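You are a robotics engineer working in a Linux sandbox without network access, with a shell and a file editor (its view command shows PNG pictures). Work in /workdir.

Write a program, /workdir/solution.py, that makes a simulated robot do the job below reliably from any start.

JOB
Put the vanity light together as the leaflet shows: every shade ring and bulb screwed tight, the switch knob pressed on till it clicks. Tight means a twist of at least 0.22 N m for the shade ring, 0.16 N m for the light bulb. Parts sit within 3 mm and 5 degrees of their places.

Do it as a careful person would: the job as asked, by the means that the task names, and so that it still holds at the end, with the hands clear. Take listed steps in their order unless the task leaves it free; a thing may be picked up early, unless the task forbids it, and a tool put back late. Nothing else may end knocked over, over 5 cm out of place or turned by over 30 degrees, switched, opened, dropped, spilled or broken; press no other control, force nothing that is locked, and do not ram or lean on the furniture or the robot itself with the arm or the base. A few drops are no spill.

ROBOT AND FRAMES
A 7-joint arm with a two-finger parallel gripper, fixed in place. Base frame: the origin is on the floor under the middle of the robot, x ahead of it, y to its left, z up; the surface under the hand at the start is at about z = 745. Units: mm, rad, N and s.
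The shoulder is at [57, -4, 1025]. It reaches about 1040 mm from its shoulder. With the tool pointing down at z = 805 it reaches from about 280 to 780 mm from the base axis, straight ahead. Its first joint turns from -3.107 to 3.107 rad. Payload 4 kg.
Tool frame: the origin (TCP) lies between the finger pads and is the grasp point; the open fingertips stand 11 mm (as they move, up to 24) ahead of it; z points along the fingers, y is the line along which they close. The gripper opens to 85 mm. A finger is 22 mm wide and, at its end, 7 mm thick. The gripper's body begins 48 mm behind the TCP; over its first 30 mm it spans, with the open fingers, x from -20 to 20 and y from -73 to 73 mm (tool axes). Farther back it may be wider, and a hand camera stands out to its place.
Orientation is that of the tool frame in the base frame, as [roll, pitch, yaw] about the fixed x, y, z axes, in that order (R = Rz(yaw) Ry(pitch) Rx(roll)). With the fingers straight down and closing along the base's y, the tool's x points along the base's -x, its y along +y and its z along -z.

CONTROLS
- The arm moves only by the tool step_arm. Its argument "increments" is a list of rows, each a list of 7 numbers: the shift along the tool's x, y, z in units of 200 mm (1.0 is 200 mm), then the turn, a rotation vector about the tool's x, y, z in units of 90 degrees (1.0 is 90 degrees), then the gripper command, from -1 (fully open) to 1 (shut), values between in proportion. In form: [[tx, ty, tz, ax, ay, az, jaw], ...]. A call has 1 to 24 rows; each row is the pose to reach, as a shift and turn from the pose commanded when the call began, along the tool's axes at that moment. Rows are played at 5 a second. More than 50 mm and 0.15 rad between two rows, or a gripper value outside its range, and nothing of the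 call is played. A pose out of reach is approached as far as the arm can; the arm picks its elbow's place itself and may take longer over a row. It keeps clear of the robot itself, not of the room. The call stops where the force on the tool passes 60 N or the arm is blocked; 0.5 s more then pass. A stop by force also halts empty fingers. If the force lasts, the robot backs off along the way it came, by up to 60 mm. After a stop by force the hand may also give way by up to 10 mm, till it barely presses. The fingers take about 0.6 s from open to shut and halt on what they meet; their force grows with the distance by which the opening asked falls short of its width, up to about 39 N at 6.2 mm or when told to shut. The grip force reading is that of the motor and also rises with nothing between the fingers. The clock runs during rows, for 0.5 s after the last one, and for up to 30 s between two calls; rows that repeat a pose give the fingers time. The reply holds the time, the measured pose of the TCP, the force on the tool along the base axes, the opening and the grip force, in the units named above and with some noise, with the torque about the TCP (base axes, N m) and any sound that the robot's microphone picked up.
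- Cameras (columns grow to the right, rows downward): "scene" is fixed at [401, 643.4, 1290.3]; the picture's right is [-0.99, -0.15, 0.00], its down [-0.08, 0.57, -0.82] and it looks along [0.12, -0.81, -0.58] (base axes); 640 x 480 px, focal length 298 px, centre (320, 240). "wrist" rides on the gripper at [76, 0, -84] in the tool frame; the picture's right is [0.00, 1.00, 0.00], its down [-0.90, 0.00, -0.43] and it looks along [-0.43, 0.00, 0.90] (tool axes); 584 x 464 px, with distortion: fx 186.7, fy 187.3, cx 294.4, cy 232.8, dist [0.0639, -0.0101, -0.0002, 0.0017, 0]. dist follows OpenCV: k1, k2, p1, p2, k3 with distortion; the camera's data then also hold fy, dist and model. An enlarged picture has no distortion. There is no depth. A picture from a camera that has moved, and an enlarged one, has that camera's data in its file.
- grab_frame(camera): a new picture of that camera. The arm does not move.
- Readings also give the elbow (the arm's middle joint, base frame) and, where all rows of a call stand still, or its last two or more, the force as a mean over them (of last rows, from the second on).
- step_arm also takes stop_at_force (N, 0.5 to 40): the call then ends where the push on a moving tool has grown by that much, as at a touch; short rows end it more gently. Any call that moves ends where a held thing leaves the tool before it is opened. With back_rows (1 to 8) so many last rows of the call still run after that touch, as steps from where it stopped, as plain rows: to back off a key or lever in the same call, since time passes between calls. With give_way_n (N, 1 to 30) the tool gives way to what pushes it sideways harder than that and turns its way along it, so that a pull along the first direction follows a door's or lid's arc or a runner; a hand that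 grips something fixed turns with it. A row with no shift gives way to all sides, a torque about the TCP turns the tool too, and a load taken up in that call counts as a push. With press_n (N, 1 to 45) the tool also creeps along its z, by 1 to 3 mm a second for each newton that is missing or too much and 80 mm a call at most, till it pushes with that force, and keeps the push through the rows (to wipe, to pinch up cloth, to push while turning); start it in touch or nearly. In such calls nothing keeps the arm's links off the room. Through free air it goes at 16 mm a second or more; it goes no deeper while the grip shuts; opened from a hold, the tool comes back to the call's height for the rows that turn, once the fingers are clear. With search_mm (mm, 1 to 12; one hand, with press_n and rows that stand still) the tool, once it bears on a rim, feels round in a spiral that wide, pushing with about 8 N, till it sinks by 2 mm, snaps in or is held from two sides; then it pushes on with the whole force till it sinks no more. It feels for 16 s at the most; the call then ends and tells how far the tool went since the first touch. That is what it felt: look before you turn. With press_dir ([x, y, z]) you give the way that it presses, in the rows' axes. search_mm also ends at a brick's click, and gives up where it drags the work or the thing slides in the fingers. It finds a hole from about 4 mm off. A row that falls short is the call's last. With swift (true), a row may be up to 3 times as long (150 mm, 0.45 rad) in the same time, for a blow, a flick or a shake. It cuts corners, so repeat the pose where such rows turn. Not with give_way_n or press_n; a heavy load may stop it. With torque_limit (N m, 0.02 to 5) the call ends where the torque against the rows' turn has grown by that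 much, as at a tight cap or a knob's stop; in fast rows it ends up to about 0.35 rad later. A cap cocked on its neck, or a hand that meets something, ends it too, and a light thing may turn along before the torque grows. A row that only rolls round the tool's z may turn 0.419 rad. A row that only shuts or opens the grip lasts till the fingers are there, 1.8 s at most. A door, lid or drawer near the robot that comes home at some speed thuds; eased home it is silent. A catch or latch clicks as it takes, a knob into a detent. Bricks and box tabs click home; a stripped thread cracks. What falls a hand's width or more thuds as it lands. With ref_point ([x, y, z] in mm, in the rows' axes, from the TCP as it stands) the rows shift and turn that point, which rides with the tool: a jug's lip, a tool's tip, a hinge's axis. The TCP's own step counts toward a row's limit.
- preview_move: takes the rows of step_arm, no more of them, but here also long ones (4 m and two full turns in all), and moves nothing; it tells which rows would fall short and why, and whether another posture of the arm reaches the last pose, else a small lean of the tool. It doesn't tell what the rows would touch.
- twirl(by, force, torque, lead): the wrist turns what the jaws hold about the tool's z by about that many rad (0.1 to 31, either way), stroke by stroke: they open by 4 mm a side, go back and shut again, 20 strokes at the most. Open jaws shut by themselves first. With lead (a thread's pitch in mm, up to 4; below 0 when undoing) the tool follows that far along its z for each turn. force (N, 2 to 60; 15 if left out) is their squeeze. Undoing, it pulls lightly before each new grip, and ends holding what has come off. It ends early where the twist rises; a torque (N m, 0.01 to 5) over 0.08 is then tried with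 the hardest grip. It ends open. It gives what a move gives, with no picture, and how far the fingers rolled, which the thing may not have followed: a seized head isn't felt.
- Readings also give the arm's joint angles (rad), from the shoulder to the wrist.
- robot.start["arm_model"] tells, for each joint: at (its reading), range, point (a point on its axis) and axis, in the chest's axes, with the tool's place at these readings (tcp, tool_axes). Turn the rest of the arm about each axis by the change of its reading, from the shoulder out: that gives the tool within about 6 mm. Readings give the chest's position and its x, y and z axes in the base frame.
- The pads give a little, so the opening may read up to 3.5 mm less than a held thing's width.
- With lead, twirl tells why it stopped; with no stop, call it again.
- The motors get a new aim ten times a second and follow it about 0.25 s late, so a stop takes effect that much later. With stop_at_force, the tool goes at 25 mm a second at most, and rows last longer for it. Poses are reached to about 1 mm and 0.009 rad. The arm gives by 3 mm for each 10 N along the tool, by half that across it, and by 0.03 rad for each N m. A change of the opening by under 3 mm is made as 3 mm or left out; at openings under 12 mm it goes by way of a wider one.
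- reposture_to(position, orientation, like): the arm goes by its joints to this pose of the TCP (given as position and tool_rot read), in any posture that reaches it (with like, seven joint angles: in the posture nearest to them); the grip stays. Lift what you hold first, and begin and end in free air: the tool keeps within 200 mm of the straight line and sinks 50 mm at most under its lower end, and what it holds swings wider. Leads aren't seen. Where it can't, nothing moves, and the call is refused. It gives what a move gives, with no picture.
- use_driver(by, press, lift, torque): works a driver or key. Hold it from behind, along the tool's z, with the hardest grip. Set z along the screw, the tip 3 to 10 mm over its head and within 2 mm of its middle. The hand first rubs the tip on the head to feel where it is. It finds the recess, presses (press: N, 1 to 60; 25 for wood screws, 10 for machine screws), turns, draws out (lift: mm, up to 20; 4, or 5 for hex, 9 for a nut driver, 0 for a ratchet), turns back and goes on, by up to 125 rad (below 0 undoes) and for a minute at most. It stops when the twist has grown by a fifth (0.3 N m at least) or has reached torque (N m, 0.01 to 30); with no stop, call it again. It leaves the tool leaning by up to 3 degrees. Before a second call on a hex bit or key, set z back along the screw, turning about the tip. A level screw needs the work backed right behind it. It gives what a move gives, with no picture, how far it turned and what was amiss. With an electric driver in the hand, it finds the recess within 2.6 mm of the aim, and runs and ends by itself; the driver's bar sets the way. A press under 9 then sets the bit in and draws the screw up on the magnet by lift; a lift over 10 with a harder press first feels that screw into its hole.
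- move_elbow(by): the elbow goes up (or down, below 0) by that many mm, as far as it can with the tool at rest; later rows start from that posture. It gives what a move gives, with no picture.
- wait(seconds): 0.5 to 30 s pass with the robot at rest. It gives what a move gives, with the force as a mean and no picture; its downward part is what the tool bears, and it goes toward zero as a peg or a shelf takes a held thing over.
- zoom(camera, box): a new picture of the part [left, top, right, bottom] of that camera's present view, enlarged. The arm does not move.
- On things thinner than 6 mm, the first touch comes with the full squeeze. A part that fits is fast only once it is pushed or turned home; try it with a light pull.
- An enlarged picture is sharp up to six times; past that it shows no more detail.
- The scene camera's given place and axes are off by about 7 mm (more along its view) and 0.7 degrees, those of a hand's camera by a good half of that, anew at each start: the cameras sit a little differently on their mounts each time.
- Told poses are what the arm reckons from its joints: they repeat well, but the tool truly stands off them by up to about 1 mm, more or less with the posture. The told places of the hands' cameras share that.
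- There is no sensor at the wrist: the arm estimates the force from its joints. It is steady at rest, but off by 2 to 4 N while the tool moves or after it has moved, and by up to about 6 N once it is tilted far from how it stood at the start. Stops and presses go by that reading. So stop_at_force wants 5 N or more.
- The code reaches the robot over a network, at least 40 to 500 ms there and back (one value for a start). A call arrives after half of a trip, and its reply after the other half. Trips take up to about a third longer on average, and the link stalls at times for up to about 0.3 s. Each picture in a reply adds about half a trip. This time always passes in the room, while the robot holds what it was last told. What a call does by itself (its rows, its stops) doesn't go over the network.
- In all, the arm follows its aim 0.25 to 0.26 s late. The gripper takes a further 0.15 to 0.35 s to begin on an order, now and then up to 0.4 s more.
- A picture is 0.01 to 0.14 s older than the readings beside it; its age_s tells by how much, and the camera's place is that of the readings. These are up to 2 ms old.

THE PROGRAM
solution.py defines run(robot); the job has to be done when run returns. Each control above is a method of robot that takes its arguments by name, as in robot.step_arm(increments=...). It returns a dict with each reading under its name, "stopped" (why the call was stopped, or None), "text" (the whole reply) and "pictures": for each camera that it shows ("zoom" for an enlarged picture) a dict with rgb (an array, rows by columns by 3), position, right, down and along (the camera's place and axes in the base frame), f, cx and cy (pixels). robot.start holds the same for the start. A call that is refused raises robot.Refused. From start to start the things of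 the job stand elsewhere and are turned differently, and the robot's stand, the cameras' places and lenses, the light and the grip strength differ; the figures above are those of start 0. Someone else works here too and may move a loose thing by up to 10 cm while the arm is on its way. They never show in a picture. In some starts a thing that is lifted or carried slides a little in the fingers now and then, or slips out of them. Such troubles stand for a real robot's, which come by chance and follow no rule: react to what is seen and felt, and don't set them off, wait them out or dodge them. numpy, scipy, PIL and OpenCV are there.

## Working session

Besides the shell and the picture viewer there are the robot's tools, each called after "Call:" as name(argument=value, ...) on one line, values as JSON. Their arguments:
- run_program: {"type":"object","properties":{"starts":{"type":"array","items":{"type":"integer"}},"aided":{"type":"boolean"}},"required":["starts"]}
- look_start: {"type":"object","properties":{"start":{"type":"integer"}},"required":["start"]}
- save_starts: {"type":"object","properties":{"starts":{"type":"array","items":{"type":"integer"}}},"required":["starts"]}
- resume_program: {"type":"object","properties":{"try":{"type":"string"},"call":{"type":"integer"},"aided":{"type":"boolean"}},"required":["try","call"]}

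Start 0 reads:
time_s: 0.0
position: [380.1, -290.7, 1038.8]
tool_rot: [-3.141, 0.0, -3.141]
force: [0.0, 0.0, 0.0]
torque: [0.0, 0.0, 0.0]
finger_gap: 85.2
finger_force: 0.0
joint angles: [-0.625, 0.305, 0.159, 1.517, -0.049, 1.323, -2.353]
elbow: [160.0, -79.0, 1426.2]
chest position: [-0.2, -0.1, 1024.7]
chest axes: [[1.0, 0.0, 0.0], [0.0, 1.0, 0.0], [0.0, 0.0, 1.0]]
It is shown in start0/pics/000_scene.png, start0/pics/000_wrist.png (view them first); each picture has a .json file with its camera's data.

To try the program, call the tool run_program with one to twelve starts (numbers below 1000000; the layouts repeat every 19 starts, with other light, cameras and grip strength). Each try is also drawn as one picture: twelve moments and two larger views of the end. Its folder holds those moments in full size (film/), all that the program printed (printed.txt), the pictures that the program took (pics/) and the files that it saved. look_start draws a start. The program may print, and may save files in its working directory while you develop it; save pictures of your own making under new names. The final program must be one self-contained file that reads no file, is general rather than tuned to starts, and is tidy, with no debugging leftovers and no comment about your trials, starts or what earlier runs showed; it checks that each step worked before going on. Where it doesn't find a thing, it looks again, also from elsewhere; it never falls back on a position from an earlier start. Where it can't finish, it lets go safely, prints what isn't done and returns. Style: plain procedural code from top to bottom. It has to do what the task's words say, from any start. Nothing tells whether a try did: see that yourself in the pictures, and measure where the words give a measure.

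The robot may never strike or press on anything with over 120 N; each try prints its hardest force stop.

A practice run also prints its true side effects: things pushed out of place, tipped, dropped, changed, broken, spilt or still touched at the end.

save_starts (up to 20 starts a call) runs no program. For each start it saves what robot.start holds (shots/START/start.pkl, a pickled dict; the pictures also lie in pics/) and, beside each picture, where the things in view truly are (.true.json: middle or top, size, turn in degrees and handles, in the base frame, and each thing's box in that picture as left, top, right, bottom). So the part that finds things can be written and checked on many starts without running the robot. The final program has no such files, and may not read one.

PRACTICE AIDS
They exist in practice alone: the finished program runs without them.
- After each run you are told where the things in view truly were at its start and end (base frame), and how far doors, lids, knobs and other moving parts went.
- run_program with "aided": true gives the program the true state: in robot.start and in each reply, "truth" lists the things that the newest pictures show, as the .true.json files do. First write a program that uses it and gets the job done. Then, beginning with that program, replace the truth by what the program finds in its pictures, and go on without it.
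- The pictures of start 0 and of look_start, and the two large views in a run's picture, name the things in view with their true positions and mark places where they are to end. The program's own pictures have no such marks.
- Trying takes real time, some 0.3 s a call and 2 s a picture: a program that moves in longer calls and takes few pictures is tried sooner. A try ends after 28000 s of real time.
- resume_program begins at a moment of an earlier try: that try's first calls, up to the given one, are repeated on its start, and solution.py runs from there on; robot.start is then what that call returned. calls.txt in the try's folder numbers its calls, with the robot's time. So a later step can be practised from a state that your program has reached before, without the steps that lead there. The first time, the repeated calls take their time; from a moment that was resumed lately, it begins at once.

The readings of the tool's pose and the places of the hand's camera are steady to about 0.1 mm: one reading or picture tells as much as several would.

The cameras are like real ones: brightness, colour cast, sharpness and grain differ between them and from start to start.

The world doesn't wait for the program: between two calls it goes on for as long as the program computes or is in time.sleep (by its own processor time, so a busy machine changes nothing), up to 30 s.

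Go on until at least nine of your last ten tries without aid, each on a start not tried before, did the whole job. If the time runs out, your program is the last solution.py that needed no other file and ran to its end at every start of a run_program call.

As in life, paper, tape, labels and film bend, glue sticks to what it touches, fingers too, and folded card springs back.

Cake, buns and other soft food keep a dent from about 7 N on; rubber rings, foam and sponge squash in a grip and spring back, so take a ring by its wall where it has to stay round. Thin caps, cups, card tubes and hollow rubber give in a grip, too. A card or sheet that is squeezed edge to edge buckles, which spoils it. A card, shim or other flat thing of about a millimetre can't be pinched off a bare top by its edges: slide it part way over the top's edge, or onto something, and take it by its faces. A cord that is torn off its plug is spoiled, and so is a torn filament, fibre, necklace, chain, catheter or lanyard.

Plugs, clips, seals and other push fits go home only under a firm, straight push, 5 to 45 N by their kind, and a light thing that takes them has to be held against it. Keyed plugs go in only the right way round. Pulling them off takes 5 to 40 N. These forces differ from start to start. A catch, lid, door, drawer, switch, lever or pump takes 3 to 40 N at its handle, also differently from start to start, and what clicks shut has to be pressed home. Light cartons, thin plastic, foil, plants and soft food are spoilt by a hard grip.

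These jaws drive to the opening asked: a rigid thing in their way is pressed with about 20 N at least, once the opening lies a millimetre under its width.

```bash
cd /workdir; ls -laR . | head -50; cat start0/pics/*.json; nproc; free -g; python3 -c "import cv2, scipy, numpy, sys; print(cv2.__version__, scipy.__version__, numpy.__version__, sys.version)"
```

```text
.:
total 16
drwxr-xr-x  4 agent agent 4096 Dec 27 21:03 .
drwxr-xr-x 22 root  root  4096 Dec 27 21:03 ..
drwxr-xr-x  2 agent agent 4096 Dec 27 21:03 pics
drwxr-xr-x  3 agent agent 4096 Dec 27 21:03 start0

./pics:
total 8
drwxr-xr-x 2 agent agent 4096 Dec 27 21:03 .
drwxr-xr-x 4 agent agent 4096 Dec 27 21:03 ..

./start0:
total 12
drwxr-xr-x 3 agent agent 4096 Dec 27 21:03 .
drwxr-xr-x 4 agent agent 4096 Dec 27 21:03 ..
drwxr-xr-x 2 agent agent 4096 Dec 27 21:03 pics

./start0/pics:
total 824
drwxr-xr-x 2 agent agent   4096 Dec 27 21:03 .
drwxr-xr-x 3 agent agent   4096 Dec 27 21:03 ..
-rw-r--r-- 1 agent agent    197 Jan  1  1970 000_scene.json
-rw-r--r-- 1 agent agent 406864 Jan  1  1970 000_scene.png
-rw-r--r-- 1 agent agent    274 Jan  1  1970 000_wrist.json
-rw-r--r-- 1 agent agent 417731 Jan  1  1970 000_wrist.png
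{"position": [401.0, 643.4, 1290.3], "right": [-0.9894, -0.1455, 0.0], "down": [-0.0842, 0.5726, -0.8155], "along": [0.1187, -0.8068, -0.5787], "f": 297.8, "cx": 320.0, "cy": 240.0, "age_s": 0.125}{"position": [302.6, -290.1, 1123.0], "right": [-0.0002, 1.0, 0.0009], "down": [0.9028, -0.0002, 0.4301], "along": [0.4301, 0.0009, -0.9028], "f": 186.7, "cx": 294.4, "cy": 232.8, "fy": 187.3, "dist": [0.0639, -0.0101, -0.0002, 0.0017, 0], "model": "radial", "age_s": 0.026}2
               total        used        free      shared  buff/cache   available
Mem:               3           0           3           0           0           3
Swap:              0           0           0
4.12.0 1.16.1 2.3.5 3.13.15 (main, Aug  5 2026, 12:25:43) [GCC 15.3.0]
```

View /workdir/start0/pics/000_scene.png

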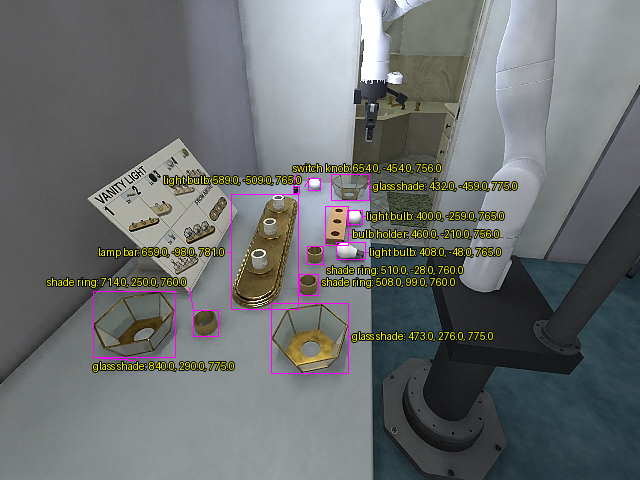

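View /workdir/start0/pics/000_wrist.png

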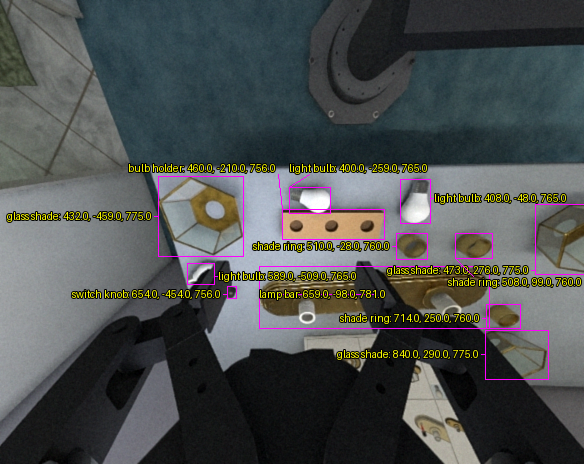

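Call:
save_starts(starts=[0,1,2,3,4,5,6,7,8,9,10,11,12,13,14,15,16,17,18])

```text
shots/0: start.pkl, pics/000_scene.true.json, pics/000_wrist.true.json
shots/1: start.pkl, pics/000_scene.true.json, pics/000_wrist.true.json
shots/2: start.pkl, pics/000_scene.true.json, pics/000_wrist.true.json
shots/3: start.pkl, pics/000_scene.true.json, pics/000_wrist.true.json
shots/4: start.pkl, pics/000_scene.true.json, pics/000_wrist.true.json
shots/5: start.pkl, pics/000_scene.true.json, pics/000_wrist.true.json
shots/6: start.pkl, pics/000_scene.true.json, pics/000_wrist.true.json
shots/7: start.pkl, pics/000_scene.true.json, pics/000_wrist.true.json
shots/8: start.pkl, pics/000_scene.true.json, pics/000_wrist.true.json
shots/9: start.pkl, pics/000_scene.true.json, pics/000_wrist.true.json
shots/10: start.pkl, pics/000_scene.true.json, pics/000_wrist.true.json
shots/11: start.pkl, pics/000_scene.true.json, pics/000_wrist.true.json
shots/12: start.pkl, pics/000_scene.true.json, pics/000_wrist.true.json
shots/13: start.pkl, pics/000_scene.true.json, pics/000_wrist.true.json
shots/14: start.pkl, pics/000_scene.true.json, pics/000_wrist.true.json
shots/15: start.pkl, pics/000_scene.true.json, pics/000_wrist.true.json
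shots/16: start.pkl, pics/000_scene.true.json, pics/000_wrist.true.json
shots/17: start.pkl, pics/000_scene.true.json, pics/000_wrist.true.json
shots/18: start.pkl, pics/000_scene.true.json, pics/000_wrist.true.json
```

```bash
cd /workdir; ls -R shots/0; cat shots/0/pics/000_scene.true.json; echo; python3 -c "
import pickle
s=pickle.load(open('shots/0/start.pkl','rb'))
for k,v in s.items():
    if k=='pictures':
        for c,p in v.items(): print(c,{a:(b if a!='rgb' else b.shape) for a,b in p.items()})
    else: print(k,':',v)
"
```

```text
shots/0:
pics
start.pkl

shots/0/pics:
000_scene.json
000_scene.png
000_scene.true.json
000_wrist.json
000_wrist.png
000_wrist.true.json
{"time_s": 0.0, "things": [{"name": "lamp bar", "centre": [659.0, -98.0, 781.0], "size": [569.0, 124.0, 72.0], "yaw": -85.0, "tilt": 0, "foot_top_z": [745.0, 817.0], "box": [231, 194, 298, 309]}, {"name": "glass shade", "centre": [840.0, 290.0, 775.0], "size": [155.0, 134.0, 60.0], "yaw": -97.0, "tilt": 0, "foot_top_z": [745.0, 805.0], "box": [93, 291, 175, 357]}, {"name": "glass shade", "centre": [473.0, 276.0, 775.0], "size": [155.0, 134.0, 60.0], "yaw": -100.0, "tilt": 0, "foot_top_z": [745.0, 805.0], "box": [271, 303, 348, 373]}, {"name": "glass shade", "centre": [432.0, -459.0, 775.0], "size": [155.0, 134.0, 60.0], "yaw": -116.0, "tilt": 0, "foot_top_z": [745.0, 805.0], "box": [331, 174, 369, 200]}, {"name": "shade ring", "centre": [508.0, 99.0, 760.0], "size": [47.0, 47.0, 30.0], "yaw": 117.0, "tilt": 0, "foot_top_z": [745.0, 775.0], "box": [299, 274, 318, 295]}, {"name": "light bulb", "centre": [408.0, -48.0, 765.0], "size": [47.0, 47.0, 83.0], "yaw": 119.0, "tilt": 79, "foot_top_z": [728.0, 802.0], "box": [336, 242, 365, 259]}, {"name": "shade ring", "centre": [714.0, 250.0, 760.0], "size":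 [47.0, 47.0, 30.0], "yaw": 103.0, "tilt": 0, "foot_top_z": [745.0, 775.0], "box": [193, 310, 218, 336]}, {"name": "light bulb", "centre": [400.0, -259.0, 765.0], "size": [47.0, 47.0, 83.0], "yaw": -26.0, "tilt": 79, "foot_top_z": [724.0, 805.0], "box": [347, 210, 362, 224]}, {"name": "shade ring", "centre": [510.0, -28.0, 760.0], "size": [47.0, 47.0, 30.0], "yaw": 11.0, "tilt": 0, "foot_top_z": [745.0, 775.0], "box": [307, 246, 323, 264]}, {"name": "light bulb", "centre": [589.0, -509.0, 765.0], "size": [47.0, 47.0, 83.0], "yaw": -137.0, "tilt": 79, "foot_top_z": [725.0, 805.0], "box": [308, 178, 320, 190]}, {"name": "switch knob", "centre": [654.0, -454.0, 756.0], "size": [24.0, 24.0, 22.0], "yaw": -162.0, "tilt": 0, "foot_top_z": [745.0, 767.0], "box": [293, 186, 299, 193]}, {"name": "bulb holder", "centre": [460.0, -210.0, 756.0], "size": [210.0, 60.0, 22.0], "yaw": -90.0, "tilt": 0, "foot_top_z": [745.0, 767.0], "box": [325, 206, 348, 245]}]}
stopped : None
text : time_s: 0.0
position: [380.1, -290.7, 1038.8]
tool_rot: [-3.141, 0.0, -3.141]
force: [0.0, 0.0, 0.0]
torque: [0.0, 0.0, 0.0]
finger_gap: 85.2
finger_force: 0.0
joint angles: [-0.625, 0.305, 0.159, 1.517, -0.049, 1.323, -2.353]
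elbow: [160.0, -79.0, 1426.2]
chest position: [-0.2, -0.1, 1024.7]
chest axes: [[1.0, 0.0, 0.0], [0.0, 1.0, 0.0], [0.0, 0.0, 1.0]]
time_s : 0.0
position : [380.1, -290.7, 1038.8]
tool_rot : [-3.141, 0.0, -3.141]
force : [0.0, 0.0, 0.0]
torque : [0.0, 0.0, 0.0]
finger_gap : 85.2
finger_force : 0.0
joint angles : [-0.625, 0.305, 0.159, 1.517, -0.049, 1.323, -2.353]
elbow : [160.0, -79.0, 1426.2]
chest position : [-0.2, -0.1, 1024.7]
chest axes : [[1.0, 0.0, 0.0], [0.0, 1.0, 0.0], [0.0, 0.0, 1.0]]
scene {'position': array([ 401. ,  643.4, 1290.3]), 'right': array([-0.9894, -0.1455,  0.    ]), 'down': array([-0.0842,  0.5726, -0.8155]), 'along': array([ 0.1187, -0.8068, -0.5787]), 'f': 297.8, 'cx': 320.0, 'cy': 240.0, 'age_s': 0.125, 'rgb': (480, 640, 3)}
wrist {'position': array([ 302.6, -290.1, 1123. ]), 'right': array([-2.e-04,  1.e+00,  9.e-04]), 'down': array([ 9.028e-01, -2.000e-04,  4.301e-01]), 'along': array([ 4.301e-01,  9.000e-04, -9.028e-01]), 'f': 186.7, 'cx': 294.4, 'cy': 232.8, 'fy': 187.3, 'dist': array([ 0.0639, -0.0101, -0.0002,  0.0017,  0.    ]), 'model': 'radial', 'age_s': 0.026, 'rgb': (464, 584, 3)}
arm_model : {'at': [-0.6257, 0.30596, 0.15813, 1.51634, -0.04887, 1.32261, -2.35288], 'range': [[-3.05433, 3.05433], [-2.19911, 2.19911], [-3.05433, 3.05433], [0.03491, 2.53073], [-3.05433, 3.05433], [-2.04204, 2.04204], [-3.05433, 3.05433]], 'point': [[60.0, 0.0, -128.4], [56.8, -4.4, 0.0], [104.5, -46.6, 200.6], [160.3, -79.2, 400.9], [307.2, -218.0, 349.5], [379.7, -290.7, 323.5], [379.9, -290.7, 156.1]], 'axis': [[0.0, 0.0, 1.0], [0.5856, 0.8106, 0.0], [-0.2442, 0.1764, -0.9535], [0.7001, 0.7125, -0.0475], [-0.6833, 0.6877, 0.2452], [0.7094, 0.7048, 0.0], [-0.0003, 0.0004, 1.0]], 'slides': [False, False, False, False, False, False, False], 'tcp': [379.9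, -290.7, 14.0], 'tool_axes': [[-1.0, -0.0001, -0.0003], [-0.0001, 1.0, -0.0004], [0.0003, -0.0004, -1.0]]}
```

```bash
cd /workdir; cat > tmp_list.py <<'E'
import json,pickle,numpy as np
for s in range(19):
    st=pickle.load(open(f'shots/{s}/start.pkl','rb'))
    print('== start',s,st['position'],st['tool_rot'],st['chest position'],'scene',st['pictures']['scene']['position'],st['pictures']['scene']['f'],st['pictures']['wrist']['f'],st['pictures']['wrist']['rgb'].shape)
    seen={}
    for c in ('scene','wrist'):
        for t in json.load(open(f'shots/{s}/pics/000_{c}.true.json'))['things']:
            seen[(t['name'],tuple(t['centre']))]=t
    for k in sorted(seen):
        t=seen[k]; print('   ',t['name'],t['centre'],t['size'],t['yaw'],t['tilt'],{a:b for a,b in t.items() if a not in('name','centre','size','yaw','tilt','box','foot_top_z')} or '', t['foot_top_z'])
E
python3 tmp_list.py
```

```text
== start 0 [380.1, -290.7, 1038.8] [-3.141, 0.0, -3.141] [-0.2, -0.1, 1024.7] scene [ 401.   643.4 1290.3] 297.8 186.7 (464, 584, 3)
    bulb holder [460.0, -210.0, 756.0] [210.0, 60.0, 22.0] -90.0 0  [745.0, 767.0]
    glass shade [432.0, -459.0, 775.0] [155.0, 134.0, 60.0] -116.0 0  [745.0, 805.0]
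    glass shade [473.0, 276.0, 775.0] [155.0, 134.0, 60.0] -100.0 0  [745.0, 805.0]
    glass shade [840.0, 290.0, 775.0] [155.0, 134.0, 60.0] -97.0 0  [745.0, 805.0]
    lamp bar [659.0, -98.0, 781.0] [569.0, 124.0, 72.0] -85.0 0  [745.0, 817.0]
    light bulb [400.0, -259.0, 765.0] [47.0, 47.0, 83.0] -26.0 79  [724.0, 805.0]
    light bulb [408.0, -48.0, 765.0] [47.0, 47.0, 83.0] 119.0 79  [728.0, 802.0]
    light bulb [589.0, -509.0, 765.0] [47.0, 47.0, 83.0] -137.0 79  [725.0, 805.0]
    shade ring [508.0, 99.0, 760.0] [47.0, 47.0, 30.0] 117.0 0  [745.0, 775.0]
    shade ring [510.0, -28.0, 760.0] [47.0, 47.0, 30.0] 11.0 0  [745.0, 775.0]
    shade ring [714.0, 250.0, 760.0] [47.0, 47.0, 30.0] 103.0 0  [745.0, 775.0]
    switch knob [654.0, -454.0, 756.0] [24.0, 24.0, 22.0] -162.0 0  [745.0, 767.0]
== start 1 [446.3, 310.1, 1058.8] [3.142, 0.0, 3.141] [-0.1, 0.1, 1024.6] scene [ 398.5 -494.9 1448.8] 304.3 186.7 (464, 584, 3)
    bulb holder [460.0, 140.0, 756.0] [210.0, 60.0, 22.0] -90.0 0  [745.0, 767.0]
    glass shade [475.0, 689.0, 775.0] [155.0, 134.0, 60.0] -117.0 0  [745.0, 805.0]
    glass shade [494.0, -131.0, 775.0] [155.0, 134.0, 60.0] -99.0 0  [745.0, 805.0]
    glass shade [801.0, 598.0, 775.0] [155.0, 134.0, 60.0] -160.0 0  [745.0, 805.0]
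    lamp bar [615.0, 270.0, 781.0] [569.0, 124.0, 72.0] -90.0 0  [745.0, 817.0]
    light bulb [380.0, 125.0, 765.0] [47.0, 47.0, 83.0] -174.0 79  [730.0, 799.0]
    light bulb [408.0, 63.0, 765.0] [47.0, 47.0, 83.0] 21.0 79  [727.0, 803.0]
    light bulb [413.0, 312.0, 765.0] [47.0, 47.0, 83.0] -27.0 79  [726.0, 804.0]
    shade ring [384.0, 231.0, 760.0] [47.0, 47.0, 30.0] 176.0 0  [745.0, 775.0]
    shade ring [480.0, 430.0, 760.0] [47.0, 47.0, 30.0] 82.0 0  [745.0, 775.0]
    shade ring [482.0, 345.0, 760.0] [47.0, 47.0, 30.0] 101.0 0  [745.0, 775.0]
    switch knob [728.0, -70.0, 756.0] [24.0, 24.0, 22.0] 129.0 0  [745.0, 767.0]
== start 2 [540.2, -52.1, 1002.0] [3.141, -0.001, 3.142] [-0.2, 0.1, 1025.0] scene [ 401.4  497.1 1287.5] 214.5 186.7 (464, 584, 3)
    bulb holder [460.0, 40.0, 756.0] [210.0, 60.0, 22.0] -90.0 0  [745.0, 767.0]
    glass shade [432.0, 493.0, 775.0] [155.0, 134.0, 60.0] 101.0 0  [745.0, 805.0]
    glass shade [453.0, -214.0, 775.0] [155.0, 134.0, 60.0] -88.0 0  [745.0, 805.0]
    glass shade [620.0, 589.0, 775.0] [155.0, 134.0, 60.0] -83.0 0  [745.0, 805.0]
    lamp bar [649.0, 172.0, 781.0] [569.0, 124.0, 72.0] -91.0 0  [745.0, 817.0]
    leaflet [891.0, 83.0, 878.0] [420.0, 193.0, 265.0] -93.0 0  [745.0, 1010.0]
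    light bulb [460.0, -35.0, 790.0] [47.0, 47.0, 83.0] -90.0 0  [749.0, 832.0]
    light bulb [541.0, 131.0, 765.0] [47.0, 47.0, 83.0] 28.0 79  [728.0, 802.0]
    light bulb [646.0, -199.0, 765.0] [47.0, 47.0, 83.0] 12.0 79  [725.0, 805.0]
    shade ring [386.0, -29.0, 760.0] [47.0, 47.0, 30.0] -23.0 0  [745.0, 775.0]
    shade ring [450.0, 251.0, 760.0] [47.0, 47.0, 30.0] 20.0 0  [745.0, 775.0]
    shade ring [476.0, 331.0, 760.0] [47.0, 47.0, 30.0] -94.0 0  [745.0, 775.0]
    switch knob [568.0, -179.0, 756.0] [24.0, 24.0, 22.0] -159.0 0  [745.0, 767.0]
== start 3 [419.3, 187.5, 1090.9] [-3.141, -0.002, 3.141] [-0.0, 0.0, 1024.7] scene [ 401.8 -493.9 1289.9] 293.5 186.7 (464, 584, 3)
    bulb holder [410.0, 40.0, 756.0] [210.0, 60.0, 22.0] -90.0 0  [745.0, 767.0]
    glass shade [493.0, 638.0, 775.0] [155.0, 134.0, 60.0] 76.0 0  [745.0, 805.0]
    glass shade [651.0, -217.0, 775.0] [155.0, 134.0, 60.0] -78.0 0  [745.0, 805.0]
    glass shade [718.0, 594.0, 775.0] [155.0, 134.0, 60.0] -17.0 0  [745.0, 805.0]
    lamp bar [576.0, 185.0, 781.0] [569.0, 124.0, 72.0] -89.0 0  [745.0, 817.0]
    leaflet [765.0, 220.0, 878.0] [420.0, 193.0, 265.0] -92.0 0  [745.0, 1010.0]
    light bulb [321.0, 31.0, 765.0] [47.0, 47.0, 83.0] 149.0 79  [725.0, 805.0]
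    light bulb [325.0, 142.0, 765.0] [47.0, 47.0, 83.0] 157.0 79  [725.0, 805.0]
    light bulb [391.0, -237.0, 765.0] [47.0, 47.0, 83.0] -70.0 79  [725.0, 805.0]
    shade ring [366.0, 489.0, 760.0] [47.0, 47.0, 30.0] 21.0 0  [745.0, 775.0]
    shade ring [445.0, 310.0, 760.0] [47.0, 47.0, 30.0] 129.0 0  [745.0, 775.0]
    shade ring [457.0, 231.0, 760.0] [47.0, 47.0, 30.0] -9.0 0  [745.0, 775.0]
    switch knob [692.0, -43.0, 756.0] [24.0, 24.0, 22.0] 59.0 0  [745.0, 767.0]
== start 4 [283.0, 416.2, 1036.1] [-3.14, -0.002, 3.14] [0.0, -0.1, 1024.9] scene [ 399.1 -494.8 1448.7] 288.9 186.7 (464, 584, 3)
    glass shade [508.0, -278.0, 775.0] [155.0, 134.0, 60.0] -94.0 0  [745.0, 805.0]
    glass shade [565.0, 620.0, 775.0] [155.0, 134.0, 60.0] 179.0 0  [745.0, 805.0]
    glass shade [751.0, 510.0, 775.0] [155.0, 134.0, 60.0] 86.0 0  [745.0, 805.0]
    lamp bar [627.0, 120.0, 781.0] [569.0, 124.0, 72.0] -98.0 0  [745.0, 817.0]
    light bulb [377.0, 102.0, 765.0] [47.0, 47.0, 83.0] -7.0 79  [728.0, 802.0]
    light bulb [400.0, -20.0, 765.0] [47.0, 47.0, 83.0] 6.0 79  [728.0, 801.0]
    light bulb [476.0, 14.0, 790.0] [47.0, 47.0, 83.0] -90.0 0  [749.0, 832.0]
    shade ring [397.0, 280.0, 760.0] [47.0, 47.0, 30.0] 37.0 0  [745.0, 775.0]
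    shade ring [411.0, 195.0, 760.0] [47.0, 47.0, 30.0] 27.0 0  [745.0, 775.0]
    shade ring [463.0, 354.0, 760.0] [47.0, 47.0, 30.0] 177.0 0  [745.0, 775.0]
    switch knob [752.0, -203.0, 756.0] [24.0, 24.0, 22.0] 23.0 0  [745.0, 767.0]
== start 5 [495.7, -222.7, 1032.8] [-3.14, 0.0, -3.138] [0.0, -0.0, 1024.9] scene [ 405.   647.  1449.3] 214.5 186.7 (464, 584, 3)
    bulb holder [484.0, 13.0, 756.0] [210.0, 60.0, 22.0] -95.0 0  [745.0, 767.0]
    glass shade [487.0, -257.0, 775.0] [155.0, 134.0, 60.0] -116.0 0  [745.0, 805.0]
    glass shade [542.0, 583.0, 775.0] [155.0, 134.0, 60.0] -86.0 0  [745.0, 805.0]
    glass shade [786.0, 576.0, 775.0] [155.0, 134.0, 60.0] -175.0 0  [745.0, 805.0]
    lamp bar [615.0, 170.0, 781.0] [569.0, 124.0, 72.0] -90.0 0  [745.0, 817.0]
    light bulb [388.0, -73.0, 765.0] [47.0, 47.0, 83.0] 178.0 79  [725.0, 805.0]
    light bulb [465.0, 193.0, 765.0] [47.0, 47.0, 83.0] -73.0 79  [725.0, 804.0]
    light bulb [484.0, 13.0, 790.0] [47.0, 47.0, 83.0] -95.0 0  [749.0, 832.0]
    shade ring [375.0, 47.0, 760.0] [47.0, 47.0, 30.0] -163.0 0  [745.0, 775.0]
    shade ring [376.0, 180.0, 760.0] [47.0, 47.0, 30.0] 113.0 0  [745.0, 775.0]
    shade ring [470.0, 323.0, 760.0] [47.0, 47.0, 30.0] 106.0 0  [745.0, 775.0]
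    switch knob [648.0, -182.0, 756.0] [24.0, 24.0, 22.0] -15.0 0  [745.0, 767.0]
== start 6 [421.8, 182.1, 1098.2] [-3.141, 0.0, 3.141] [-0.0, 0.1, 1024.8] scene [  55.9 -496.3 1290.8] 286.9 186.7 (464, 584, 3)
    bulb holder [510.0, 40.0, 756.0] [210.0, 60.0, 22.0] -90.0 0  [745.0, 767.0]
    glass shade [472.0, -208.0, 775.0] [155.0, 134.0, 60.0] 111.0 0  [745.0, 805.0]
    glass shade [483.0, 521.0, 775.0] [155.0, 134.0, 60.0] -88.0 0  [745.0, 805.0]
    glass shade [674.0, 622.0, 775.0] [155.0, 134.0, 60.0] -113.0 0  [745.0, 805.0]
    lamp bar [683.0, 186.0, 781.0] [569.0, 124.0, 72.0] -90.0 0  [745.0, 817.0]
    light bulb [438.0, 364.0, 765.0] [47.0, 47.0, 83.0] 160.0 79  [724.0, 805.0]
    light bulb [441.0, 92.0, 765.0] [47.0, 47.0, 83.0] 8.0 79  [725.0, 805.0]
    light bulb [711.0, -161.0, 765.0] [47.0, 47.0, 83.0] 112.0 79  [728.0, 802.0]
    shade ring [495.0, 191.0, 760.0] [47.0, 47.0, 30.0] -175.0 0  [745.0, 775.0]
    shade ring [524.0, 300.0, 760.0] [47.0, 47.0, 30.0] -81.0 0  [745.0, 775.0]
    shade ring [570.0, 382.0, 760.0] [47.0, 47.0, 30.0] -65.0 0  [745.0, 775.0]
    switch knob [577.0, -29.0, 756.0] [24.0, 24.0, 22.0] 96.0 0  [745.0, 767.0]
== start 7 [479.7, -113.7, 1071.7] [3.14, 0.0, -3.142] [-0.2, -0.1, 1024.7] scene [ 401.5  495.7 1448.2] 274.7 186.7 (464, 584, 3)
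    bulb holder [560.0, -10.0, 756.0] [210.0, 60.0, 22.0] -90.0 0  [745.0, 767.0]
    glass shade [561.0, 451.0, 775.0] [155.0, 134.0, 60.0] 95.0 0  [745.0, 805.0]
    glass shade [713.0, -271.0, 775.0] [155.0, 134.0, 60.0] 78.0 0  [745.0, 805.0]
    glass shade [781.0, 570.0, 775.0] [155.0, 134.0, 60.0] -150.0 0  [745.0, 805.0]
    lamp bar [715.0, 120.0, 781.0] [569.0, 124.0, 72.0] -90.0 0  [745.0, 817.0]
    light bulb [480.0, -97.0, 765.0] [47.0, 47.0, 83.0] -172.0 79  [725.0, 805.0]
    light bulb [597.0, 183.0, 765.0] [47.0, 47.0, 83.0] 19.0 79  [724.0, 805.0]
    light bulb [615.0, -24.0, 765.0] [47.0, 47.0, 83.0] -107.0 79  [732.0, 797.0]
    shade ring [505.0, 156.0, 760.0] [47.0, 47.0, 30.0] 29.0 0  [745.0, 775.0]
    shade ring [518.0, 294.0, 760.0] [47.0, 47.0, 30.0] -76.0 0  [745.0, 775.0]
    shade ring [604.0, 284.0, 760.0] [47.0, 47.0, 30.0] 88.0 0  [745.0, 775.0]
    switch knob [813.0, 117.0, 756.0] [24.0, 24.0, 22.0] 114.0 0  [745.0, 767.0]
== start 8 [415.0, 198.0, 1065.0] [-3.141, 0.0, 3.14] [-0.1, -0.0, 1024.8] scene [ 405.7  494.6 1285. ] 222.7 186.7 (464, 584, 3)
    bulb holder [460.0, -60.0, 756.0] [210.0, 60.0, 22.0] -90.0 0  [745.0, 767.0]
    glass shade [448.0, -288.0, 775.0] [155.0, 134.0, 60.0] -13.0 0  [745.0, 805.0]
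    glass shade [473.0, 434.0, 775.0] [155.0, 134.0, 60.0] -171.0 0  [745.0, 805.0]
    glass shade [698.0, 453.0, 775.0] [155.0, 134.0, 60.0] -23.0 0  [745.0, 805.0]
    lamp bar [620.0, 47.0, 781.0] [569.0, 124.0, 72.0] -91.0 0  [745.0, 817.0]
    light bulb [395.0, 182.0, 765.0] [47.0, 47.0, 83.0] 130.0 79  [728.0, 801.0]
    light bulb [435.0, 100.0, 765.0] [47.0, 47.0, 83.0] 1.0 79  [728.0, 802.0]
    light bulb [516.0, -94.0, 765.0] [47.0, 47.0, 83.0] -73.0 79  [730.0, 799.0]
    shade ring [353.0, -122.0, 760.0] [47.0, 47.0, 30.0] -164.0 0  [745.0, 775.0]
    shade ring [465.0, 260.0, 760.0] [47.0, 47.0, 30.0] -99.0 0  [745.0, 775.0]
    shade ring [510.0, 153.0, 760.0] [47.0, 47.0, 30.0] -80.0 0  [745.0, 775.0]
    switch knob [714.0, -313.0, 756.0] [24.0, 24.0, 22.0] -102.0 0  [745.0, 767.0]
== start 9 [424.6, 176.5, 1021.6] [3.142, 0.0, -3.141] [0.1, -0.1, 1024.9] scene [ 223.7 -496.1 1448.8] 303.0 186.7 (464, 584, 3)
    bulb holder [510.0, 90.0, 756.0] [210.0, 60.0, 22.0] -90.0 0  [745.0, 767.0]
    glass shade [522.0, -169.0, 775.0] [155.0, 134.0, 60.0] -180.0 0  [745.0, 805.0]
    glass shade [537.0, 661.0, 775.0] [155.0, 134.0, 60.0] -141.0 0  [745.0, 805.0]
    glass shade [793.0, 663.0, 775.0] [155.0, 134.0, 60.0] 145.0 0  [745.0, 805.0]
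    lamp bar [694.0, 207.0, 781.0] [569.0, 124.0, 72.0] -87.0 0  [745.0, 817.0]
    light bulb [455.0, 462.0, 765.0] [47.0, 47.0, 83.0] 15.0 79  [728.0, 802.0]
    light bulb [497.0, 233.0, 765.0] [47.0, 47.0, 83.0] -99.0 79  [728.0, 802.0]
    light bulb [663.0, -153.0, 765.0] [47.0, 47.0, 83.0] 139.0 79  [728.0, 802.0]
    shade ring [423.0, 108.0, 760.0] [47.0, 47.0, 30.0] 4.0 0  [745.0, 775.0]
    shade ring [467.0, 323.0, 760.0] [47.0, 47.0, 30.0] -86.0 0  [745.0, 775.0]
    shade ring [565.0, 469.0, 760.0] [47.0, 47.0, 30.0] -158.0 0  [745.0, 775.0]
    switch knob [574.0, 14.0, 756.0] [24.0, 24.0, 22.0] 100.0 0  [745.0, 767.0]
== start 10 [165.6, 428.8, 994.5] [-3.142, 0.0, 3.142] [0.0, 0.1, 1024.9] scene [ 402.2 -494.7 1449.2] 252.9 186.7 (464, 584, 3)
    glass shade [480.0, -184.0, 775.0] [155.0, 134.0, 60.0] 85.0 0  [745.0, 805.0]
    glass shade [526.0, 645.0, 775.0] [155.0, 134.0, 60.0] -76.0 0  [745.0, 805.0]
    glass shade [805.0, 596.0, 775.0] [155.0, 134.0, 60.0] -16.0 0  [745.0, 805.0]
    lamp bar [615.0, 220.0, 781.0] [569.0, 124.0, 72.0] -90.0 0  [745.0, 817.0]
    light bulb [390.0, -3.0, 765.0] [47.0, 47.0, 83.0] 49.0 79  [725.0, 805.0]
    light bulb [486.0, 159.0, 790.0] [47.0, 47.0, 83.0] -96.0 0  [749.0, 832.0]
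    light bulb [732.0, -90.0, 765.0] [47.0, 47.0, 83.0] -28.0 79  [725.0, 805.0]
    shade ring [413.0, 307.0, 760.0] [47.0, 47.0, 30.0] -100.0 0  [745.0, 775.0]
    shade ring [492.0, 387.0, 760.0] [47.0, 47.0, 30.0] -53.0 0  [745.0, 775.0]
    shade ring [503.0, 284.0, 760.0] [47.0, 47.0, 30.0] -148.0 0  [745.0, 775.0]
    switch knob [393.0, 61.0, 756.0] [24.0, 24.0, 22.0] -143.0 0  [745.0, 767.0]
== start 11 [350.8, 296.0, 1032.3] [-3.14, -0.002, -3.14] [-0.0, -0.1, 1024.8] scene [ 220.  -642.9 1291. ] 274.9 186.7 (464, 584, 3)
    bulb holder [482.0, 193.0, 756.0] [210.0, 60.0, 22.0] -40.0 0  [745.0, 767.0]
    glass shade [194.0, 643.0, 775.0] [155.0, 134.0, 60.0] 152.0 0  [745.0, 805.0]
    glass shade [439.0, 751.0, 775.0] [155.0, 134.0, 60.0] -175.0 0  [745.0, 805.0]
    glass shade [652.0, -13.0, 775.0] [155.0, 134.0, 60.0] -62.0 0  [745.0, 805.0]
    lamp bar [492.0, 378.0, 781.0] [569.0, 124.0, 72.0] -45.0 0  [745.0, 817.0]
    light bulb [360.0, 196.0, 765.0] [47.0, 47.0, 83.0] -102.0 79  [725.0, 805.0]
    light bulb [482.0, 193.0, 790.0] [47.0, 47.0, 83.0] -40.0 0  [749.0, 832.0]
    light bulb [811.0, 163.0, 765.0] [47.0, 47.0, 83.0] -97.0 79  [725.0, 804.0]
    shade ring [214.0, 360.0, 760.0] [47.0, 47.0, 30.0] -63.0 0  [745.0, 775.0]
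    shade ring [322.0, 316.0, 760.0] [47.0, 47.0, 30.0] 41.0 0  [745.0, 775.0]
    shade ring [451.0, 107.0, 760.0] [47.0, 47.0, 30.0] 133.0 0  [745.0, 775.0]
    switch knob [745.0, 272.0, 756.0] [24.0, 24.0, 22.0] 60.0 0  [745.0, 767.0]
== start 12 [470.8, 59.8, 1034.6] [3.142, 0.0, -3.141] [-0.0, 0.1, 1024.9] scene [ 402.7  647.7 1447.6] 238.9 186.7 (464, 584, 3)
    bulb holder [410.0, 140.0, 756.0] [210.0, 60.0, 22.0] -90.0 0  [745.0, 767.0]
    glass shade [477.0, 737.0, 775.0] [155.0, 134.0, 60.0] 9.0 0  [745.0, 805.0]
    glass shade [534.0, -134.0, 775.0] [155.0, 134.0, 60.0] -127.0 0  [745.0, 805.0]
    glass shade [732.0, 686.0, 775.0] [155.0, 134.0, 60.0] 4.0 0  [745.0, 805.0]
    lamp bar [565.0, 270.0, 781.0] [569.0, 124.0, 72.0] -90.0 0  [745.0, 817.0]
    light bulb [347.0, 212.0, 765.0] [47.0, 47.0, 83.0] -33.0 79  [727.0, 803.0]
    light bulb [410.0, 140.0, 790.0] [47.0, 47.0, 83.0] -90.0 0  [749.0, 832.0]
    light bulb [788.0, 33.0, 765.0] [47.0, 47.0, 83.0] 97.0 79  [728.0, 801.0]
    shade ring [372.0, 431.0, 760.0] [47.0, 47.0, 30.0] 140.0 0  [745.0, 775.0]
    shade ring [381.0, 327.0, 760.0] [47.0, 47.0, 30.0] 133.0 0  [745.0, 775.0]
    shade ring [451.0, 521.0, 760.0] [47.0, 47.0, 30.0] 145.0 0  [745.0, 775.0]
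    switch knob [472.0, 141.0, 756.0] [24.0, 24.0, 22.0] 61.0 0  [745.0, 767.0]
== start 13 [454.2, -26.2, 1092.1] [-3.142, 0.002, -3.142] [0.0, 0.0, 1024.8] scene [ 403.1 -644.5 1449.9] 250.2 186.7 (464, 584, 3)
    bulb holder [510.0, -10.0, 756.0] [210.0, 60.0, 22.0] -90.0 0  [745.0, 767.0]
    glass shade [531.0, -299.0, 775.0] [155.0, 134.0, 60.0] -103.0 0  [745.0, 805.0]
    glass shade [535.0, 527.0, 775.0] [155.0, 134.0, 60.0] 59.0 0  [745.0, 805.0]
    glass shade [871.0, 478.0, 775.0] [155.0, 134.0, 60.0] 9.0 0  [745.0, 805.0]
    lamp bar [659.0, 120.0, 781.0] [569.0, 124.0, 72.0] -90.0 0  [745.0, 817.0]
    light bulb [400.0, -91.0, 762.0] [47.0, 47.0, 83.0] 177.0 73  [724.0, 800.0]
    light bulb [417.0, 36.0, 765.0] [47.0, 47.0, 83.0] -154.0 79  [725.0, 805.0]
    light bulb [586.0, -167.0, 765.0] [47.0, 47.0, 83.0] -62.0 79  [730.0, 799.0]
    shade ring [464.0, 248.0, 760.0] [47.0, 47.0, 30.0] 10.0 0  [745.0, 775.0]
    shade ring [517.0, 173.0, 760.0] [47.0, 47.0, 30.0] 93.0 0  [745.0, 775.0]
    shade ring [764.0, 52.0, 760.0] [47.0, 47.0, 30.0] -175.0 0  [745.0, 775.0]
    switch knob [848.0, -151.0, 756.0] [24.0, 24.0, 22.0] 29.0 0  [745.0, 767.0]
== start 14 [424.1, 99.1, 1069.5] [3.142, 0.0, 3.14] [0.0, -0.1, 1024.7] scene [ 402.5 -643.9 1290.2] 290.9 186.7 (464, 584, 3)
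    bulb holder [433.0, 192.0, 756.0] [210.0, 60.0, 22.0] -105.0 0  [745.0, 767.0]
    glass shade [449.0, 617.0, 775.0] [155.0, 134.0, 60.0] 82.0 0  [745.0, 805.0]
    glass shade [461.0, -156.0, 775.0] [155.0, 134.0, 60.0] 177.0 0  [745.0, 805.0]
    glass shade [643.0, 672.0, 775.0] [155.0, 134.0, 60.0] -86.0 0  [745.0, 805.0]
    lamp bar [615.0, 220.0, 781.0] [569.0, 124.0, 72.0] -90.0 0  [745.0, 817.0]
    light bulb [433.0, 192.0, 790.0] [47.0, 47.0, 83.0] -105.0 0  [749.0, 832.0]
    light bulb [685.0, -106.0, 765.0] [47.0, 47.0, 83.0] 126.0 79  [725.0, 805.0]
    light bulb [740.0, 185.0, 765.0] [47.0, 47.0, 83.0] 65.0 79  [728.0, 802.0]
    shade ring [413.0, 410.0, 760.0] [47.0, 47.0, 30.0] -149.0 0  [745.0, 775.0]
    shade ring [472.0, -23.0, 760.0] [47.0, 47.0, 30.0] 51.0 0  [745.0, 775.0]
    shade ring [492.0, 389.0, 760.0] [47.0, 47.0, 30.0] -25.0 0  [745.0, 775.0]
    switch knob [671.0, -189.0, 756.0] [24.0, 24.0, 22.0] -118.0 0  [745.0, 767.0]
== start 15 [439.7, 133.6, 1097.8] [-3.141, 0.0, -3.14] [0.1, -0.0, 1024.8] scene [  55.   646.  1449.9] 251.1 186.7 (464, 584, 3)
    bulb holder [489.0, 78.0, 756.0] [210.0, 60.0, 22.0] -91.0 0  [745.0, 767.0]
    glass shade [419.0, -167.0, 775.0] [155.0, 134.0, 60.0] -92.0 0  [745.0, 805.0]
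    glass shade [470.0, 454.0, 775.0] [155.0, 134.0, 60.0] -82.0 0  [745.0, 805.0]
    glass shade [726.0, 642.0, 775.0] [155.0, 134.0, 60.0] 143.0 0  [745.0, 805.0]
    lamp bar [615.0, 170.0, 781.0] [569.0, 124.0, 72.0] -90.0 0  [745.0, 817.0]
    light bulb [489.0, 3.0, 790.0] [47.0, 47.0, 83.0] -91.0 0  [749.0, 832.0]
    light bulb [713.0, 185.0, 765.0] [47.0, 47.0, 83.0] 161.0 79  [725.0, 805.0]
    light bulb [728.0, -149.0, 765.0] [47.0, 47.0, 83.0] 173.0 79  [725.0, 804.0]
    shade ring [384.0, 115.0, 760.0] [47.0, 47.0, 30.0] -56.0 0  [745.0, 775.0]
    shade ring [387.0, -3.0, 760.0] [47.0, 47.0, 30.0] -120.0 0  [745.0, 775.0]
    shade ring [484.0, 262.0, 760.0] [47.0, 47.0, 30.0] 47.0 0  [745.0, 775.0]
    switch knob [624.0, -178.0, 756.0] [24.0, 24.0, 22.0] -171.0 0  [745.0, 767.0]
== start 16 [442.2, 114.9, 1001.7] [-3.142, 0.002, 3.142] [0.1, 0.1, 1024.7] scene [ 402.  -643.2 1290.9] 258.3 186.7 (464, 584, 3)
    bulb holder [410.0, 40.0, 756.0] [210.0, 60.0, 22.0] -90.0 0  [745.0, 767.0]
    glass shade [375.0, -191.0, 775.0] [155.0, 134.0, 60.0] 58.0 0  [745.0, 805.0]
    glass shade [527.0, 597.0, 775.0] [155.0, 134.0, 60.0] -103.0 0  [745.0, 805.0]
    glass shade [794.0, 601.0, 775.0] [155.0, 134.0, 60.0] 29.0 0  [745.0, 805.0]
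    lamp bar [565.0, 170.0, 781.0] [569.0, 124.0, 72.0] -90.0 0  [745.0, 817.0]
    leaflet [825.0, 266.0, 878.0] [420.0, 193.0, 265.0] -93.0 0  [745.0, 1010.0]
    light bulb [357.0, 27.0, 765.0] [47.0, 47.0, 83.0] 35.0 79  [730.0, 799.0]
    light bulb [690.0, 145.0, 765.0] [47.0, 47.0, 83.0] -12.0 79  [725.0, 804.0]
    light bulb [776.0, -50.0, 765.0] [47.0, 47.0, 83.0] -41.0 79  [729.0, 801.0]
    shade ring [405.0, 360.0, 760.0] [47.0, 47.0, 30.0] 82.0 0  [745.0, 775.0]
    shade ring [418.0, 432.0, 760.0] [47.0, 47.0, 30.0] 89.0 0  [745.0, 775.0]
    shade ring [433.0, 240.0, 760.0] [47.0, 47.0, 30.0] -5.0 0  [745.0, 775.0]
    switch knob [672.0, -273.0, 756.0] [24.0, 24.0, 22.0] 101.0 0  [745.0, 767.0]
== start 17 [458.8, 35.2, 1098.6] [3.14, 0.0, 3.141] [-0.1, -0.1, 1024.8] scene [ 401.8 -494.4 1289.3] 252.4 186.7 (464, 584, 3)
    bulb holder [460.0, -10.0, 756.0] [210.0, 60.0, 22.0] -90.0 0  [745.0, 767.0]
    glass shade [442.0, -251.0, 775.0] [155.0, 134.0, 60.0] 153.0 0  [745.0, 805.0]
    glass shade [566.0, 571.0, 775.0] [155.0, 134.0, 60.0] 79.0 0  [745.0, 805.0]
    glass shade [809.0, 507.0, 775.0] [155.0, 134.0, 60.0] -2.0 0  [745.0, 805.0]
    lamp bar [657.0, 129.0, 781.0] [569.0, 124.0, 72.0] -85.0 0  [745.0, 817.0]
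    light bulb [341.0, 80.0, 762.0] [47.0, 47.0, 83.0] -149.0 73  [724.0, 800.0]
    light bulb [384.0, -46.0, 765.0] [47.0, 47.0, 83.0] -18.0 79  [728.0, 802.0]
    light bulb [435.0, 315.0, 765.0] [47.0, 47.0, 83.0] -176.0 79  [725.0, 805.0]
    shade ring [428.0, 419.0, 760.0] [47.0, 47.0, 30.0] 148.0 0  [745.0, 775.0]
    shade ring [511.0, 419.0, 760.0] [47.0, 47.0, 30.0] -109.0 0  [745.0, 775.0]
    shade ring [518.0, 173.0, 760.0] [47.0, 47.0, 30.0] 30.0 0  [745.0, 775.0]
    switch knob [630.0, -287.0, 756.0] [24.0, 24.0, 22.0] 28.0 0  [745.0, 767.0]
== start 18 [437.7, 140.5, 1076.4] [-3.141, 0.0, 3.14] [-0.1, 0.0, 1024.7] scene [ 398.7 -643.3 1450.6] 255.2 186.7 (464, 584, 3)
    bulb holder [377.0, 101.0, 756.0] [210.0, 60.0, 22.0] -88.0 0  [745.0, 767.0]
    glass shade [384.0, -137.0, 775.0] [155.0, 134.0, 60.0] 144.0 0  [745.0, 805.0]
    glass shade [447.0, 665.0, 775.0] [155.0, 134.0, 60.0] 159.0 0  [745.0, 805.0]
    glass shade [672.0, 627.0, 775.0] [155.0, 134.0, 60.0] 179.0 0  [745.0, 805.0]
    lamp bar [565.0, 220.0, 781.0] [569.0, 124.0, 72.0] -90.0 0  [745.0, 817.0]
    light bulb [430.0, 93.0, 765.0] [47.0, 47.0, 83.0] -59.0 79  [730.0, 799.0]
    light bulb [677.0, -86.0, 765.0] [47.0, 47.0, 83.0] -144.0 79  [731.0, 798.0]
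    light bulb [700.0, -201.0, 765.0] [47.0, 47.0, 83.0] -143.0 79  [725.0, 805.0]
    shade ring [351.0, 496.0, 760.0] [47.0, 47.0, 30.0] 83.0 0  [745.0, 775.0]
    shade ring [393.0, 380.0, 760.0] [47.0, 47.0, 30.0] 139.0 0  [745.0, 775.0]
    shade ring [433.0, 276.0, 760.0] [47.0, 47.0, 30.0] 154.0 0  [745.0, 775.0]
    switch knob [619.0, -171.0, 756.0] [24.0, 24.0, 22.0] 179.0 0  [745.0, 767.0]
```

```bash
cd /workdir; mkdir -p v; python3 -c "
from PIL import Image
for name,ids in (('a',range(0,6)),('b',range(6,12)),('c',range(12,19))):
    ids=list(ids)
    W=Image.new('RGB',(640*3,480*((len(ids)+2)//3)))
    for i,s in enumerate(ids):
        W.paste(Image.open(f'shots/{s}/pics/000_scene.png'),((i%3)*640,(i//3)*480))
    W.save(f'v/scenes_{name}.png')
"
```

```text
(no output)
```

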